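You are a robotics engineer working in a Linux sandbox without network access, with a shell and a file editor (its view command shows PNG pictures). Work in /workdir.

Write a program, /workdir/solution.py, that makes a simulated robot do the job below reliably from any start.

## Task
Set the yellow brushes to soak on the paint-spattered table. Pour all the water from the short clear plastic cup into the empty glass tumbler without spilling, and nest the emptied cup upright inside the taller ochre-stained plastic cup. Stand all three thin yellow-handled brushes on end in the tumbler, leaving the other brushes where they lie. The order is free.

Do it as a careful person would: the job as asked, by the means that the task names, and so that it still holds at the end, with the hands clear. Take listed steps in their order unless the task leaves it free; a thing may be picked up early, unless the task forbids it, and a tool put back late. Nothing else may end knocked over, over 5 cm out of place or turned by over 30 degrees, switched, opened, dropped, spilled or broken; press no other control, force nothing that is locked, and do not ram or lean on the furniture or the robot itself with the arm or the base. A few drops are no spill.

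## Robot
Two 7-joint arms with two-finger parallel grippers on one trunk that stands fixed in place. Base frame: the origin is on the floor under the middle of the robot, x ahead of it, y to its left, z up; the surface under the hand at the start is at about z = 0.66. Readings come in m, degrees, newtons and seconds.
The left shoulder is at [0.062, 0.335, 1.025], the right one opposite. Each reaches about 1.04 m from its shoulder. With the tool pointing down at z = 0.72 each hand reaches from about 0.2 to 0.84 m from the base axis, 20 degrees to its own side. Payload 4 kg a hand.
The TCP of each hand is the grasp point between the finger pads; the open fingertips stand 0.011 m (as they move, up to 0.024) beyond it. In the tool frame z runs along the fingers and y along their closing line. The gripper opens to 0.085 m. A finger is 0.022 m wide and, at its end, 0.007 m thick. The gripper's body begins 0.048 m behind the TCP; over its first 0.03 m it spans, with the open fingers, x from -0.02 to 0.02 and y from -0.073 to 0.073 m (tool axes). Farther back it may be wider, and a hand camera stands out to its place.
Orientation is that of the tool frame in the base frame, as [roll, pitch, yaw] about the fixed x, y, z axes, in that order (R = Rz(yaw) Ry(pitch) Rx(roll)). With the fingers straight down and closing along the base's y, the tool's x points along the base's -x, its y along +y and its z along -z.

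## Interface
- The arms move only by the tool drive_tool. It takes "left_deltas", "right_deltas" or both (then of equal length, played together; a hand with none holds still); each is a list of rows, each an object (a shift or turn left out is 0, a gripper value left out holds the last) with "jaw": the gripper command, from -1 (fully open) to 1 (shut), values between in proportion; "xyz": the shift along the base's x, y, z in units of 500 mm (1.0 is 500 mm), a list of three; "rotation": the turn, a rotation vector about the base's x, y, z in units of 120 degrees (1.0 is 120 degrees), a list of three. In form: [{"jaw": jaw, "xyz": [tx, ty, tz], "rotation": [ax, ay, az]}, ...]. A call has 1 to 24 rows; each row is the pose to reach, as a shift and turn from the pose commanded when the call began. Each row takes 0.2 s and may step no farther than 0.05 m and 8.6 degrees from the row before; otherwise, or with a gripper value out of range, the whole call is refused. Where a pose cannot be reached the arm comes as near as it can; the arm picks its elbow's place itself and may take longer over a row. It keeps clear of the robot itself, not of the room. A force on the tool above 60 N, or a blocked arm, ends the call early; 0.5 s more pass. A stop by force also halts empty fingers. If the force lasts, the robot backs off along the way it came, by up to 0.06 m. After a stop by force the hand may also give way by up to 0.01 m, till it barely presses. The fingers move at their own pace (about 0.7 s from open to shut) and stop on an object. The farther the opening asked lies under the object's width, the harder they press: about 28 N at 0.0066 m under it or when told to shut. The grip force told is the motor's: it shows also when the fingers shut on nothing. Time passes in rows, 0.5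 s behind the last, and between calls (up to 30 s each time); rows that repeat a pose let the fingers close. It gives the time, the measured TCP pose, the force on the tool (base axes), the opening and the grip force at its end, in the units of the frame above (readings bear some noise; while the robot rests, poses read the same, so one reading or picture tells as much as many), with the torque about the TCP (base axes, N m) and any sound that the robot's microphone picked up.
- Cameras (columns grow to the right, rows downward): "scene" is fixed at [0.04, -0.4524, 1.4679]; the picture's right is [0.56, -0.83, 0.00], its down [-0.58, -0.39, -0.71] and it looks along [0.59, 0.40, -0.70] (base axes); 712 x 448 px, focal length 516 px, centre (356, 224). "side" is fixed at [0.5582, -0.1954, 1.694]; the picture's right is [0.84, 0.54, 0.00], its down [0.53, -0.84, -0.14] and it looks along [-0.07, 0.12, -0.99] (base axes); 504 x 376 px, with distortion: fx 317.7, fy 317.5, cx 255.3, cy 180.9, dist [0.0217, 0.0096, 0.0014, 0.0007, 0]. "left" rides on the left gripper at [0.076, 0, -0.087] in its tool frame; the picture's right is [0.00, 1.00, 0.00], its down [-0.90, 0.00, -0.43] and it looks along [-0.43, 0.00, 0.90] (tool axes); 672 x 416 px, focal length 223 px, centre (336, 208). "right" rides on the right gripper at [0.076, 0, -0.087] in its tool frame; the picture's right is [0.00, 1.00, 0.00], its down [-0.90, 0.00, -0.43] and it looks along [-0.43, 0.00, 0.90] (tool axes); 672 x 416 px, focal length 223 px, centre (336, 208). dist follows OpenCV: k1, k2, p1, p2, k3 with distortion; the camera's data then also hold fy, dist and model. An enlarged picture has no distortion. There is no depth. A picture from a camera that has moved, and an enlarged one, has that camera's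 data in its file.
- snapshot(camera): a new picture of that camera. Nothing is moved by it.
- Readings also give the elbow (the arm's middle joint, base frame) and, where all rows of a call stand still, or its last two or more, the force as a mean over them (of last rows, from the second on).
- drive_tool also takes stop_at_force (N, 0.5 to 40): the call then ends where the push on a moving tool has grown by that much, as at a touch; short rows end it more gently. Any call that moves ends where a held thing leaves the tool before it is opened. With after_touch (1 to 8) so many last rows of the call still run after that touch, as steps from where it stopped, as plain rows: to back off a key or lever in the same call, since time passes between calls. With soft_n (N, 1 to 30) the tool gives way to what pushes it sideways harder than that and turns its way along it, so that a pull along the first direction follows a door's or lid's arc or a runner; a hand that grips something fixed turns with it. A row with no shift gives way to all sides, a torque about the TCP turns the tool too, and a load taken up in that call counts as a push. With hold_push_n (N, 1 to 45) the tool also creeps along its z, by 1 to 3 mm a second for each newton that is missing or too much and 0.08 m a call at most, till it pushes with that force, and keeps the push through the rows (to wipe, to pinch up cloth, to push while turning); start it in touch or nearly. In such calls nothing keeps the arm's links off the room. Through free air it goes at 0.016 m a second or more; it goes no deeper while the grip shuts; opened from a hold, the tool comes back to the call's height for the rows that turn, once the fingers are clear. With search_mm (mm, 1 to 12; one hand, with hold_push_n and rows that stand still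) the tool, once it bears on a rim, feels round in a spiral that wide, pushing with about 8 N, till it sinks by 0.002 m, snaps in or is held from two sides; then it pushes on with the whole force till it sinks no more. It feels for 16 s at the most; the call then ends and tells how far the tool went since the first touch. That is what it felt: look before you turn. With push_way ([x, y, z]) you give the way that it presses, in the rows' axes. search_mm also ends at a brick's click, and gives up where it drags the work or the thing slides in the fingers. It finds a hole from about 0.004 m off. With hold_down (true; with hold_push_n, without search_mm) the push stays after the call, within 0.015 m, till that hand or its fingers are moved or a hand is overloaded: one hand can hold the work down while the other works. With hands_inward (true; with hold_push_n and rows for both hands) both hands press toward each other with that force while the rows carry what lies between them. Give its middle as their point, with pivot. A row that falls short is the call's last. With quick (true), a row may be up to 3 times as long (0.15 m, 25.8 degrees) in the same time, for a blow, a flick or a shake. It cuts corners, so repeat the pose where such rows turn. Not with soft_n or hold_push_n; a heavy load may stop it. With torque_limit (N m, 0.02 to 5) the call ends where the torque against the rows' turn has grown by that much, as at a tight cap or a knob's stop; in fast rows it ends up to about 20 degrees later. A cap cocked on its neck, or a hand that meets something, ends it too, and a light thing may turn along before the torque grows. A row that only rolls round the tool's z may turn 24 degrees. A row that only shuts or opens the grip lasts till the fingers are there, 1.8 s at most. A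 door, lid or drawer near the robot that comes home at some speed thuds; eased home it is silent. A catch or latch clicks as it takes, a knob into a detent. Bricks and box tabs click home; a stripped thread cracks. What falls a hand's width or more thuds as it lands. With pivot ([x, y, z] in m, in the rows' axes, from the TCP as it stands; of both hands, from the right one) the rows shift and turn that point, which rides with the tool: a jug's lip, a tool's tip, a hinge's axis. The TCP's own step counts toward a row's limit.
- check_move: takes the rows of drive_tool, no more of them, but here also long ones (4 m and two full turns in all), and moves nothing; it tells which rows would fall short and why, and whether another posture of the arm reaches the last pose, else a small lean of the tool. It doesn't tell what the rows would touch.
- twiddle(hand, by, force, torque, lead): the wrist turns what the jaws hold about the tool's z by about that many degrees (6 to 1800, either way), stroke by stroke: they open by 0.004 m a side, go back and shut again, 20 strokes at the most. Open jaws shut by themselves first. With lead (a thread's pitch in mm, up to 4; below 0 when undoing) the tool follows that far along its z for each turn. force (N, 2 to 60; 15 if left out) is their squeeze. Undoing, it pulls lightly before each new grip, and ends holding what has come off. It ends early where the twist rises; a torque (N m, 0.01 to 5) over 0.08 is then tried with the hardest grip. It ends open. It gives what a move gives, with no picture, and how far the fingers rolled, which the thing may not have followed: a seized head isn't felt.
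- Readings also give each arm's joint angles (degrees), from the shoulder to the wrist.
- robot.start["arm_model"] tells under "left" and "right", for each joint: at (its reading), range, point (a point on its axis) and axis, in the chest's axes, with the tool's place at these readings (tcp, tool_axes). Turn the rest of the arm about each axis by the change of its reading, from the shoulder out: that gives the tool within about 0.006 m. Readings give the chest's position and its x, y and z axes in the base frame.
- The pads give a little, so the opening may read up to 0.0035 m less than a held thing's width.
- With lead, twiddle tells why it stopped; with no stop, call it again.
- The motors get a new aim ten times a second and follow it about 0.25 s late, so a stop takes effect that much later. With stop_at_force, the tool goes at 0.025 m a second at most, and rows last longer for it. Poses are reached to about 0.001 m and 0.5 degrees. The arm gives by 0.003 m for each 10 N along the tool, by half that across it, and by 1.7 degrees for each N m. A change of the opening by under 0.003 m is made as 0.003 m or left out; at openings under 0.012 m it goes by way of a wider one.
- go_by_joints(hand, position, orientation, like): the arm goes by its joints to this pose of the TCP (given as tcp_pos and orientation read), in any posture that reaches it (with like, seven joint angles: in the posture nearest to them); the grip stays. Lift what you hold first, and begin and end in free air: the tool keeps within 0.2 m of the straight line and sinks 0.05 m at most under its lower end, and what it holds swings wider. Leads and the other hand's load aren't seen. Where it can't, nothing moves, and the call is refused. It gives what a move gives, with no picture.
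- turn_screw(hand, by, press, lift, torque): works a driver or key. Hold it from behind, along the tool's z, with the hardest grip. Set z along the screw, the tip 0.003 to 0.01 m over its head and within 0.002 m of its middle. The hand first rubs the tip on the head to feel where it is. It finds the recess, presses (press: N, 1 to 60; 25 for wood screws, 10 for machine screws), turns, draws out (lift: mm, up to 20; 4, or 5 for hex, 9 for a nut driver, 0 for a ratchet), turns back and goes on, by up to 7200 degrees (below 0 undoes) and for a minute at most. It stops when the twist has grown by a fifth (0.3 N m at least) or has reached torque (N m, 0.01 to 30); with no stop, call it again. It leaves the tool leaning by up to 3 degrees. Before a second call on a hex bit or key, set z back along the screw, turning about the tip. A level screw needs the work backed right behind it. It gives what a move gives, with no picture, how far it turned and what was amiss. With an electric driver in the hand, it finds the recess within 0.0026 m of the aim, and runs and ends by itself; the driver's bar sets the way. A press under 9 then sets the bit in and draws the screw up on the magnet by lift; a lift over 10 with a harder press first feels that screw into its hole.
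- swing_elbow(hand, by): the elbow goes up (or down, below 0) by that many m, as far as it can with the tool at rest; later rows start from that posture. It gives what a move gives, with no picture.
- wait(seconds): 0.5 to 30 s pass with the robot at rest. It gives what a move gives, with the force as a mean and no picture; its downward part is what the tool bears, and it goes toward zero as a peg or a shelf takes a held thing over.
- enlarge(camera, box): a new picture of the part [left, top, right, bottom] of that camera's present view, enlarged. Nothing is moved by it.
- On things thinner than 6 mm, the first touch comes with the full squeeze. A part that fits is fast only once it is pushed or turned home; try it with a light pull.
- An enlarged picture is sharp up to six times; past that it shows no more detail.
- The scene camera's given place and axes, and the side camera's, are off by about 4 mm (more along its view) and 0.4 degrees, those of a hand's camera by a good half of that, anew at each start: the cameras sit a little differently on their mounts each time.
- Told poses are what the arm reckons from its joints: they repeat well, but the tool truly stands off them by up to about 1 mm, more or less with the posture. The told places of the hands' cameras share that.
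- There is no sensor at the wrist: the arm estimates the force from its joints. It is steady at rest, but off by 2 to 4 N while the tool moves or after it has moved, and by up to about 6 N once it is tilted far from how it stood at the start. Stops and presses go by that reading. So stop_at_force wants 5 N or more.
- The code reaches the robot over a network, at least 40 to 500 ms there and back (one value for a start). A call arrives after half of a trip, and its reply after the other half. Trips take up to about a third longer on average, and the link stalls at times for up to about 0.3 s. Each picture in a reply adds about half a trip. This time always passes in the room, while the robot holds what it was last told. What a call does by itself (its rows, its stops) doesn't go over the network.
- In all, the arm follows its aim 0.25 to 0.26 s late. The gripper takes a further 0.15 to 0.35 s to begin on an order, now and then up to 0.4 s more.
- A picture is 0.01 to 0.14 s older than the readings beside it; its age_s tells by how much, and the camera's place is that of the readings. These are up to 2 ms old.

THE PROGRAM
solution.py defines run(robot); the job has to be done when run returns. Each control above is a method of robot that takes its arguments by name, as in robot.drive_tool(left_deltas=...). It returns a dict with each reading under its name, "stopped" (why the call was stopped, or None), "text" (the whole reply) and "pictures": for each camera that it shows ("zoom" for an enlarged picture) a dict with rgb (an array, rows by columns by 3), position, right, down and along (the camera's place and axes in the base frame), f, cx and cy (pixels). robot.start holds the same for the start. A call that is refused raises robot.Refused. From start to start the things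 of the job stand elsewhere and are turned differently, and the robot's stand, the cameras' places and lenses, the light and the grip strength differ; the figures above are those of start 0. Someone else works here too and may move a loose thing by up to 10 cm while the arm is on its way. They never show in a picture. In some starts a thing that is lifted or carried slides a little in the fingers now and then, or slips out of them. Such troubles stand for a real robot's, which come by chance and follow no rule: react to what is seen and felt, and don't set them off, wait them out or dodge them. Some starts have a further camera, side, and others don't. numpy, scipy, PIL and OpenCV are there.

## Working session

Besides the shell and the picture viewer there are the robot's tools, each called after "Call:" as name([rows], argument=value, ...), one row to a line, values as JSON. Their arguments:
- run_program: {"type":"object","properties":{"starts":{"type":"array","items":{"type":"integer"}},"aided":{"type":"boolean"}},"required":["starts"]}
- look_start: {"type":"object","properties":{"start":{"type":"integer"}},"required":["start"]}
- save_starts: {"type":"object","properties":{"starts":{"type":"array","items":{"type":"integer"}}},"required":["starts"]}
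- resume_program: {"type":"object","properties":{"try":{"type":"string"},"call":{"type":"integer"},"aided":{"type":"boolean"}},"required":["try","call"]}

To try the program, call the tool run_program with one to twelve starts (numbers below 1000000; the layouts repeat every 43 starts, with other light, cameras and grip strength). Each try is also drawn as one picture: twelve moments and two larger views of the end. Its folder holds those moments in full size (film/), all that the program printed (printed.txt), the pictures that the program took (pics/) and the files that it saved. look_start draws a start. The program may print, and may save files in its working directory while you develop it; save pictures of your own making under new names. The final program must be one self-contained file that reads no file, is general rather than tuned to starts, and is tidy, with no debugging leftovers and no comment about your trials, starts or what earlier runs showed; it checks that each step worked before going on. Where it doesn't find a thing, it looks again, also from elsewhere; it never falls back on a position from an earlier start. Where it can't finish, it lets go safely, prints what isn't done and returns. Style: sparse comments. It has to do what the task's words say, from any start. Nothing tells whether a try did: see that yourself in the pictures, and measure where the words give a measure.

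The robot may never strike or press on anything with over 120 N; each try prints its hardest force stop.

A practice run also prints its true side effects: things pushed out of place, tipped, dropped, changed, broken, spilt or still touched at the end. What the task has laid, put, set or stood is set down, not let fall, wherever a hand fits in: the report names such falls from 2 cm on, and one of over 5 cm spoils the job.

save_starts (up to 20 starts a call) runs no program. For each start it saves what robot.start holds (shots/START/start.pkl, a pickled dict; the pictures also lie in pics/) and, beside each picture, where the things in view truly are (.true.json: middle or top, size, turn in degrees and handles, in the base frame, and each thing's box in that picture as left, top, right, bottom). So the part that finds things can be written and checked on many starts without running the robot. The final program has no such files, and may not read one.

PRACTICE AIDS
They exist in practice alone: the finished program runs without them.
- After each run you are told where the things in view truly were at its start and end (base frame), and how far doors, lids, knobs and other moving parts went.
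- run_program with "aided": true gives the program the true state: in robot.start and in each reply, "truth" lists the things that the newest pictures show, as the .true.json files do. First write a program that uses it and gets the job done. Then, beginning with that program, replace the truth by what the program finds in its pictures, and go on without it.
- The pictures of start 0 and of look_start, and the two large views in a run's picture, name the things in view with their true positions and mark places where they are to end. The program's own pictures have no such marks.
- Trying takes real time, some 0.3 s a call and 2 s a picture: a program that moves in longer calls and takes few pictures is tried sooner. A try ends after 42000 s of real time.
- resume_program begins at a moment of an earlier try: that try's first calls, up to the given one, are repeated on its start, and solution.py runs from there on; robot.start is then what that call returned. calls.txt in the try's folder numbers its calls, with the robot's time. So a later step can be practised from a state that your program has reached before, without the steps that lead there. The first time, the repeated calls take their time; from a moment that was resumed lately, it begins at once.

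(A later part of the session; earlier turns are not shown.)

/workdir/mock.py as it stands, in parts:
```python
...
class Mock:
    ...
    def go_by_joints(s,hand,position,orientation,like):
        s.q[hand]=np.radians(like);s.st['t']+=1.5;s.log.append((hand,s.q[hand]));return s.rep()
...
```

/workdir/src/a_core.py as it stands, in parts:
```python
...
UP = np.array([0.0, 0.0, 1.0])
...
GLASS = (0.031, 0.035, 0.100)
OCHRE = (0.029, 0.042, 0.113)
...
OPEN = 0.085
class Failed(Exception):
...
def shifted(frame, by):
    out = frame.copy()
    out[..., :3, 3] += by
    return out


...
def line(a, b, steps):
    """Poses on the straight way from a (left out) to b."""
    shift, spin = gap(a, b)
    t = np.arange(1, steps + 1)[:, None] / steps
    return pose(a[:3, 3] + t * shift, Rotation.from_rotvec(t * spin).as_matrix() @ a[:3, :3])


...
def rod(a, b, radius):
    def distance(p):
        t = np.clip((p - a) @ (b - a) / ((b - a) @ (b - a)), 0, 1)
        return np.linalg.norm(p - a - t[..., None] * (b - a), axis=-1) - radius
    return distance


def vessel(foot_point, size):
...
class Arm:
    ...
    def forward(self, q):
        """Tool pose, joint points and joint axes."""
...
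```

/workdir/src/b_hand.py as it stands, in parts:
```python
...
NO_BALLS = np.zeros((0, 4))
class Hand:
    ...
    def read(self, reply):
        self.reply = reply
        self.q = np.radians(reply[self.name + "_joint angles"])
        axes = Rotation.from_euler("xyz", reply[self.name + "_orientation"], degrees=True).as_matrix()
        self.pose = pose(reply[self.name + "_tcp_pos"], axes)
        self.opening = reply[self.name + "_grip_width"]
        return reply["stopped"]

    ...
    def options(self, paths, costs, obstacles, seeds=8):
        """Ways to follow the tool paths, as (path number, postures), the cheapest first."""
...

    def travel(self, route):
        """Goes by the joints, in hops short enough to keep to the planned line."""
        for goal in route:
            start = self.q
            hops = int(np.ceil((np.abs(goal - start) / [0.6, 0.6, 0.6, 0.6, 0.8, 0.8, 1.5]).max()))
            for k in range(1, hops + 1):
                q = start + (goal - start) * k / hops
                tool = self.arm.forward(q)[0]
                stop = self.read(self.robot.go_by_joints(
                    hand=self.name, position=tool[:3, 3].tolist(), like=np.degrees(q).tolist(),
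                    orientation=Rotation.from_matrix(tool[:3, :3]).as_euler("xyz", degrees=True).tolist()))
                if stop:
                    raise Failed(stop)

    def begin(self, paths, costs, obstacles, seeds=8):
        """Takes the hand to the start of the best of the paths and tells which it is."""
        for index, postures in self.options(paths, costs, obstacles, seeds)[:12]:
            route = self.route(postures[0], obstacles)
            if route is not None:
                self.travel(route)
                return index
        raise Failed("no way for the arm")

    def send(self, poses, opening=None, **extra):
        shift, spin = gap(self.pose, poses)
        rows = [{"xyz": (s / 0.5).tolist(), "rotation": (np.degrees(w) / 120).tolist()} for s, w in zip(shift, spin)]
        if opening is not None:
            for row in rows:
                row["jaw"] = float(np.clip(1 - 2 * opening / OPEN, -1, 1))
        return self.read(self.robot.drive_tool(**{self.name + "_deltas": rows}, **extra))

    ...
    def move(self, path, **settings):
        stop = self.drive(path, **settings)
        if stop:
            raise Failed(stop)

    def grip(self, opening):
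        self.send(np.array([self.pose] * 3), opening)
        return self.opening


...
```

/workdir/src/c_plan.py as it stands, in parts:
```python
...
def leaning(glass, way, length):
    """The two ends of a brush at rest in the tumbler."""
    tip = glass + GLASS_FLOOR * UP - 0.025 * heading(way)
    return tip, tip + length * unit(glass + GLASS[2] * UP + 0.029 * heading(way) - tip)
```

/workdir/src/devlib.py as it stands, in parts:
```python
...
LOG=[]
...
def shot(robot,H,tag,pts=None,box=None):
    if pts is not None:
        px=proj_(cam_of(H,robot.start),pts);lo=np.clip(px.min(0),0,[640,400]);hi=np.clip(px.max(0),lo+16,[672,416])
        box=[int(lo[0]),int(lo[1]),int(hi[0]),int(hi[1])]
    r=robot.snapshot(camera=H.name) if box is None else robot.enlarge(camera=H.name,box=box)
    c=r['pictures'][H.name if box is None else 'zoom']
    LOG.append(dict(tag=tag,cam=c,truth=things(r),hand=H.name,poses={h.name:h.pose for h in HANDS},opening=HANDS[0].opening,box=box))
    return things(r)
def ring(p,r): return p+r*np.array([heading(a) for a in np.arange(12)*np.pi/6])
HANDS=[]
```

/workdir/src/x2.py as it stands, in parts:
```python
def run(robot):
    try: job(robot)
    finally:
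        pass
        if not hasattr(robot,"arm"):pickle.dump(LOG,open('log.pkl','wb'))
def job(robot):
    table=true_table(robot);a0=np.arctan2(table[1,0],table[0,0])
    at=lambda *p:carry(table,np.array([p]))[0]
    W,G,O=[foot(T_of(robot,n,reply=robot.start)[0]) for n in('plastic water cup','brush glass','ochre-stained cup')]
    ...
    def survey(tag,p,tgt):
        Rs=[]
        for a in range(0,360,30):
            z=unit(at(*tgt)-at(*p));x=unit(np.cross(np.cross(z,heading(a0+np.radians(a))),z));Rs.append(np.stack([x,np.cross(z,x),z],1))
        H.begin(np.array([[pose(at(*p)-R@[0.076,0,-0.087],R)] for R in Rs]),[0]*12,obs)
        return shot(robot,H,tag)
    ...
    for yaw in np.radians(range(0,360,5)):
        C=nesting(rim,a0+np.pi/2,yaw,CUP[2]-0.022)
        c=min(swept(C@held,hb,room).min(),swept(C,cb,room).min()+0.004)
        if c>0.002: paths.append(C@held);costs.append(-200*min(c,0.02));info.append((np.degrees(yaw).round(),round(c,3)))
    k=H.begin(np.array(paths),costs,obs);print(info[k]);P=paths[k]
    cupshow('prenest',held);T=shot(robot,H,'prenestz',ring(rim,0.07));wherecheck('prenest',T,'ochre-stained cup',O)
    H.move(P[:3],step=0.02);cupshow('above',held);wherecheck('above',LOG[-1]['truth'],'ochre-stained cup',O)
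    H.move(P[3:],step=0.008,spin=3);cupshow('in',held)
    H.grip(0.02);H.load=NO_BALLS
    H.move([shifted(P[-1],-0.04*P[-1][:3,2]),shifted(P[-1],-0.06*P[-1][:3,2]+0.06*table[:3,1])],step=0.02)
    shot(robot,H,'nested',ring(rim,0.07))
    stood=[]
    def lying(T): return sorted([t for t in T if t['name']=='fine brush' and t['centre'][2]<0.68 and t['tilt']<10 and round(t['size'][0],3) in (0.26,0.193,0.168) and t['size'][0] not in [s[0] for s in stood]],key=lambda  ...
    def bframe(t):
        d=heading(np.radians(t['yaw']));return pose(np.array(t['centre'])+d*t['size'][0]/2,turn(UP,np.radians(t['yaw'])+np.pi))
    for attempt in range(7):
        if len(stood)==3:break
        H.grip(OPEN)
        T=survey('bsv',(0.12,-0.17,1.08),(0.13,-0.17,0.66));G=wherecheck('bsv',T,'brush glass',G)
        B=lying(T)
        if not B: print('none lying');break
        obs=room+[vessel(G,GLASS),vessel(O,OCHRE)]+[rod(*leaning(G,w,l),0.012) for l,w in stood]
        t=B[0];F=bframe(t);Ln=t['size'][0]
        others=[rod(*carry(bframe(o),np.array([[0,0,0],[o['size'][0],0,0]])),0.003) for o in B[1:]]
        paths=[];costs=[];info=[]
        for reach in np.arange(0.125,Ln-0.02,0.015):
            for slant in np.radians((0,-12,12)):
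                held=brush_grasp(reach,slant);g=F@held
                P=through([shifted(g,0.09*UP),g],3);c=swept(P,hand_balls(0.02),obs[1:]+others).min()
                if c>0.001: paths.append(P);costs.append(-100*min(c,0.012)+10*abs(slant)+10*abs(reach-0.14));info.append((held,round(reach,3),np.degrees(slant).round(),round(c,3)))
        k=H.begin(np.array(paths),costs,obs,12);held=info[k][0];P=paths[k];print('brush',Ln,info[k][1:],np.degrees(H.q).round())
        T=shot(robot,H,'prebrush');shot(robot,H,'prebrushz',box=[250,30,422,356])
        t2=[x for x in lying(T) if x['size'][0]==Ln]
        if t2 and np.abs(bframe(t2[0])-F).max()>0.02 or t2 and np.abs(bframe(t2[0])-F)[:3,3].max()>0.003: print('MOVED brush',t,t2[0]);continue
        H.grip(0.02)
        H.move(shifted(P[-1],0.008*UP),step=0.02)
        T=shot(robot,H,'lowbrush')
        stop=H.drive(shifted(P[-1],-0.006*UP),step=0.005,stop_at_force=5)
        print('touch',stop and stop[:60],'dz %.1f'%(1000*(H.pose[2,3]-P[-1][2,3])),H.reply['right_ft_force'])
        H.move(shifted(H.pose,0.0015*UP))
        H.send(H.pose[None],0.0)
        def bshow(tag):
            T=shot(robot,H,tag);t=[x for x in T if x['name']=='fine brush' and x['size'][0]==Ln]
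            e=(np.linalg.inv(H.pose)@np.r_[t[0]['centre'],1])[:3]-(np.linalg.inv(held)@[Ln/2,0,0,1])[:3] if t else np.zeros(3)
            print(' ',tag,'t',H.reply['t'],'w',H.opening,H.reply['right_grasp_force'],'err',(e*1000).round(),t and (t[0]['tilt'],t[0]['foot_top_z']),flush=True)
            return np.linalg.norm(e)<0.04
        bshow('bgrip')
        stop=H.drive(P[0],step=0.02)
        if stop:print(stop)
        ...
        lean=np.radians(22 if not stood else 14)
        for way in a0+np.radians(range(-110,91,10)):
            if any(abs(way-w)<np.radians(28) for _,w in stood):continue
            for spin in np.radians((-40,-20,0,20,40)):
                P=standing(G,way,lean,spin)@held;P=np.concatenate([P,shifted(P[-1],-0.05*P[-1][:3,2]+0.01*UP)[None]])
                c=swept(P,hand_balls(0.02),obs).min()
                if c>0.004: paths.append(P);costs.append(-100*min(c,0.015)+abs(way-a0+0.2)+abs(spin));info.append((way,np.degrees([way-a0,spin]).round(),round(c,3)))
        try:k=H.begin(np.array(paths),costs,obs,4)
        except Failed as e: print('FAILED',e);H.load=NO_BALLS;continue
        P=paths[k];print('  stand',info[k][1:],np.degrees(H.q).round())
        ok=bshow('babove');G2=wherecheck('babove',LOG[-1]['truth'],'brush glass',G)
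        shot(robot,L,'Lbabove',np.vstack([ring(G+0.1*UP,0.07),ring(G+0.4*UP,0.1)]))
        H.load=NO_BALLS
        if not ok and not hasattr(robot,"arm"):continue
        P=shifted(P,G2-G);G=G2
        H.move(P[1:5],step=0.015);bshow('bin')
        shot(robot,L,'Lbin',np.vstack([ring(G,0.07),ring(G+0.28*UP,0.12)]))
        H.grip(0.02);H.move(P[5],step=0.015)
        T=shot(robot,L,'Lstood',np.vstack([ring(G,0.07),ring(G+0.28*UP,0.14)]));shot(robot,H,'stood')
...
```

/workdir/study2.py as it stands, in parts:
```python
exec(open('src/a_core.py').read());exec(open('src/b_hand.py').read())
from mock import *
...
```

View /workdir/v/a.png

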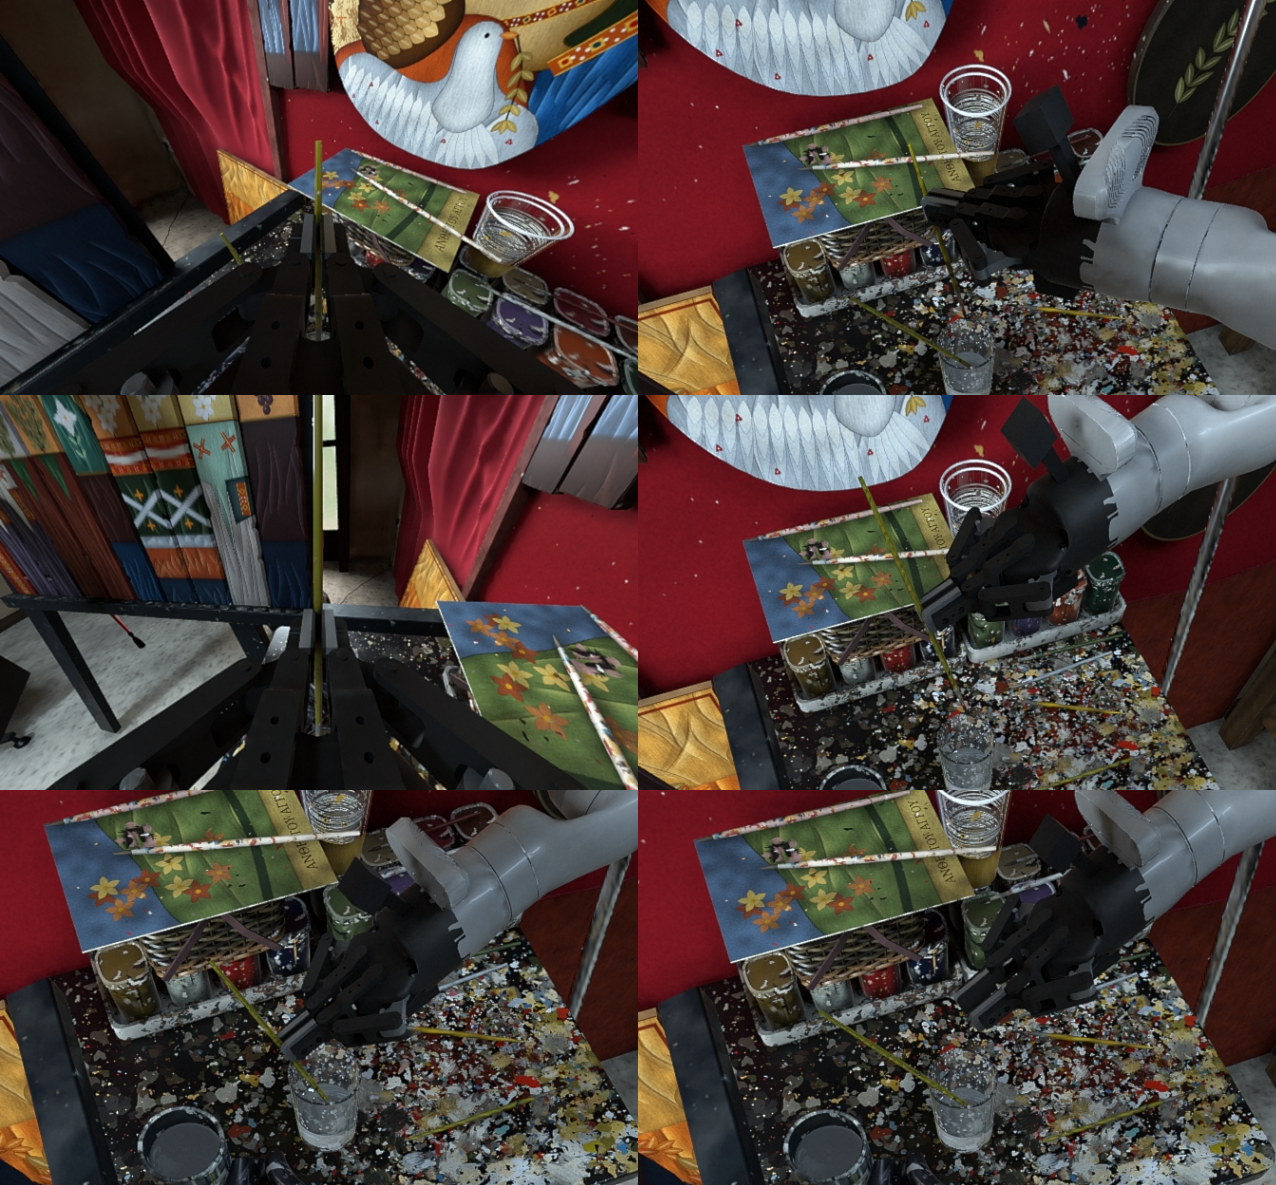

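```bash
cd /workdir && python3 - <<'E'
s=open('src/b_hand.py').read()
old=s[s.index("    def travel(self, route):"):s.index("    def send(")]
new='''    def travel(self, route):
        """Goes by the joints, in hops short enough to keep to the planned line. Tells whether it got there."""
        for goal in route:
            start = self.q
            hops = int(np.ceil((np.abs(goal - start) / [0.6, 0.6, 0.6, 0.6, 0.8, 0.8, 1.5]).max()))
            for k in range(1, hops + 1):
                q = start + (goal - start) * k / hops
                tool = self.arm.forward(q)[0]
                try:
                    stop = self.read(self.robot.go_by_joints(
                        hand=self.name, position=tool[:3, 3].tolist(), like=np.degrees(q).tolist(),
                        orientation=Rotation.from_matrix(tool[:3, :3]).as_euler("xyz", degrees=True).tolist()))
                except self.robot.Refused as e:
                    say('REFUSED',self.name,e,np.degrees(self.q).round(),np.degrees(q).round(),[np.degrees(h.q).round() for h in HANDS])
                    return False
                if np.abs(self.q-q).max()>0.1: say('ASTRAY',self.name,np.degrees(self.q).round(),np.degrees(q).round())
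                if stop:
                    raise Failed(stop)
        return True

    def begin(self, paths, costs, obstacles, seeds=8):
        """Takes the hand to the start of the best of the paths and tells which it is."""
        for index, postures in self.options(paths, costs, obstacles, seeds)[:12]:
            route = self.route(postures[0], obstacles)
            if route is not None and self.travel(route):
                return index
        raise Failed("no way for the arm")

'''
s=s.replace(old,new)
open('src/b_hand.py','w').write(s)
s=open('src/devlib.py').read()
s=s.replace("LOG.append(dict(tag=tag,cam=c,","LOG.append(dict(tag=tag,t=r['t'],cam={k:v for k,v in c.items() if k!='rgb'},")
s+='''
TXT=[]
def say(*a,**k): TXT.append(' '.join(str(x) for x in a).replace('np.float64',''))
'''
open('src/devlib.py','w').write(s)
s=open('src/x2.py').read()
s=s.replace("print(","say(")
s=s.replace('''    try: job(robot)
    finally:
        pass
        if not hasattr(robot,"arm"):pickle.dump(LOG,open('log.pkl','wb'))''','''    try: job(robot)
    except Exception as e:
        import traceback;say(traceback.format_exc());print('EXC',e)
    if not hasattr(robot,"arm"):pickle.dump(LOG,open('log.pkl','wb'));open('say.txt','w').write('\\n'.join(TXT))
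    else: print('\\n'.join(TXT))''')
s=s.replace("        H.move(shifted(H.pose,0.0015*UP))\n","")
s=s.replace("and t['tilt']<10 and","and t['foot_top_z'][1]<0.69 and")
# survive a loss
a=s.index("        H.grip(OPEN)\n        T=survey('bsv'");b=s.index("    obs=room+[vessel(G,GLASS),vessel(O,OCHRE)]+[rod(*leaning(G,w,l),0.012) for l,w in stood]\n    survey('end'")
body=s[a:b]
body="        try:\n"+''.join('    '+l+'\n' for l in body.splitlines())+"        except Failed as e:\n            say('FAILED',e,H.reply['t'],H.reply['text'][-200:]);H.load=NO_BALLS;shot(robot,L,'Llost',ring(G,0.2))\n"
s=s[:a]+body+s[b:]
s=s.replace("H.grip(OPEN)\n            T=survey('bsv'","T=survey('bsv'").replace("            H.grip(0.02)\n            H.move(shifted(P[-1],0.008*UP)","            H.move(shifted(P[-1],0.008*UP)").replace("            k=H.begin(np.array(paths),costs,obs,12)","            if abs(H.opening-0.02)>0.003:H.grip(0.02)\n            k=H.begin(np.array(paths),costs,obs,12)")
open('src/x2.py','w').write(s)
E
./mk.sh a_core.py b_hand.py c_plan.py devlib.py x2.py && python3 mock.py 21 | grep -v "err \[" | head -20
```

```text
31 (array([180.,  32.,  90.,  60.]), 1, (0.013), (0.01))
((355.0), (0.007))
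brush 0.26 ((0.14), (0.0), (0.039)) [  46.   47.   -1.   89.    1.   44. -152.]
touch None dz -6.0 [0.0, 0.0, 0.0]
  stand (array([-20.,   0.]), (0.032)) [ 40.  51.  -3.  98.  36. -49. -16.]
  now []
brush 0.193 ((0.14), (0.0), (0.017)) [51. 58.  9. 63. -9. 60. 48.]
touch None dz -6.0 [0.0, 0.0, 0.0]
  stand (array([10.,  0.]), (0.016)) [  38.   61.   14.   72. -102.   73.  129.]
  now []
brush 0.168 ((0.14), (0.0), (0.091)) [  48.   58.   14.   64.  -14.   60. -141.]
touch None dz -6.0 [0.0, 0.0, 0.0]
  stand (array([-50.,   0.]), (0.015)) [ 41.  55. -31. 100. -28. -59.  36.]
  now []
start 21 cpu 7.4 calls 137 t 106
```

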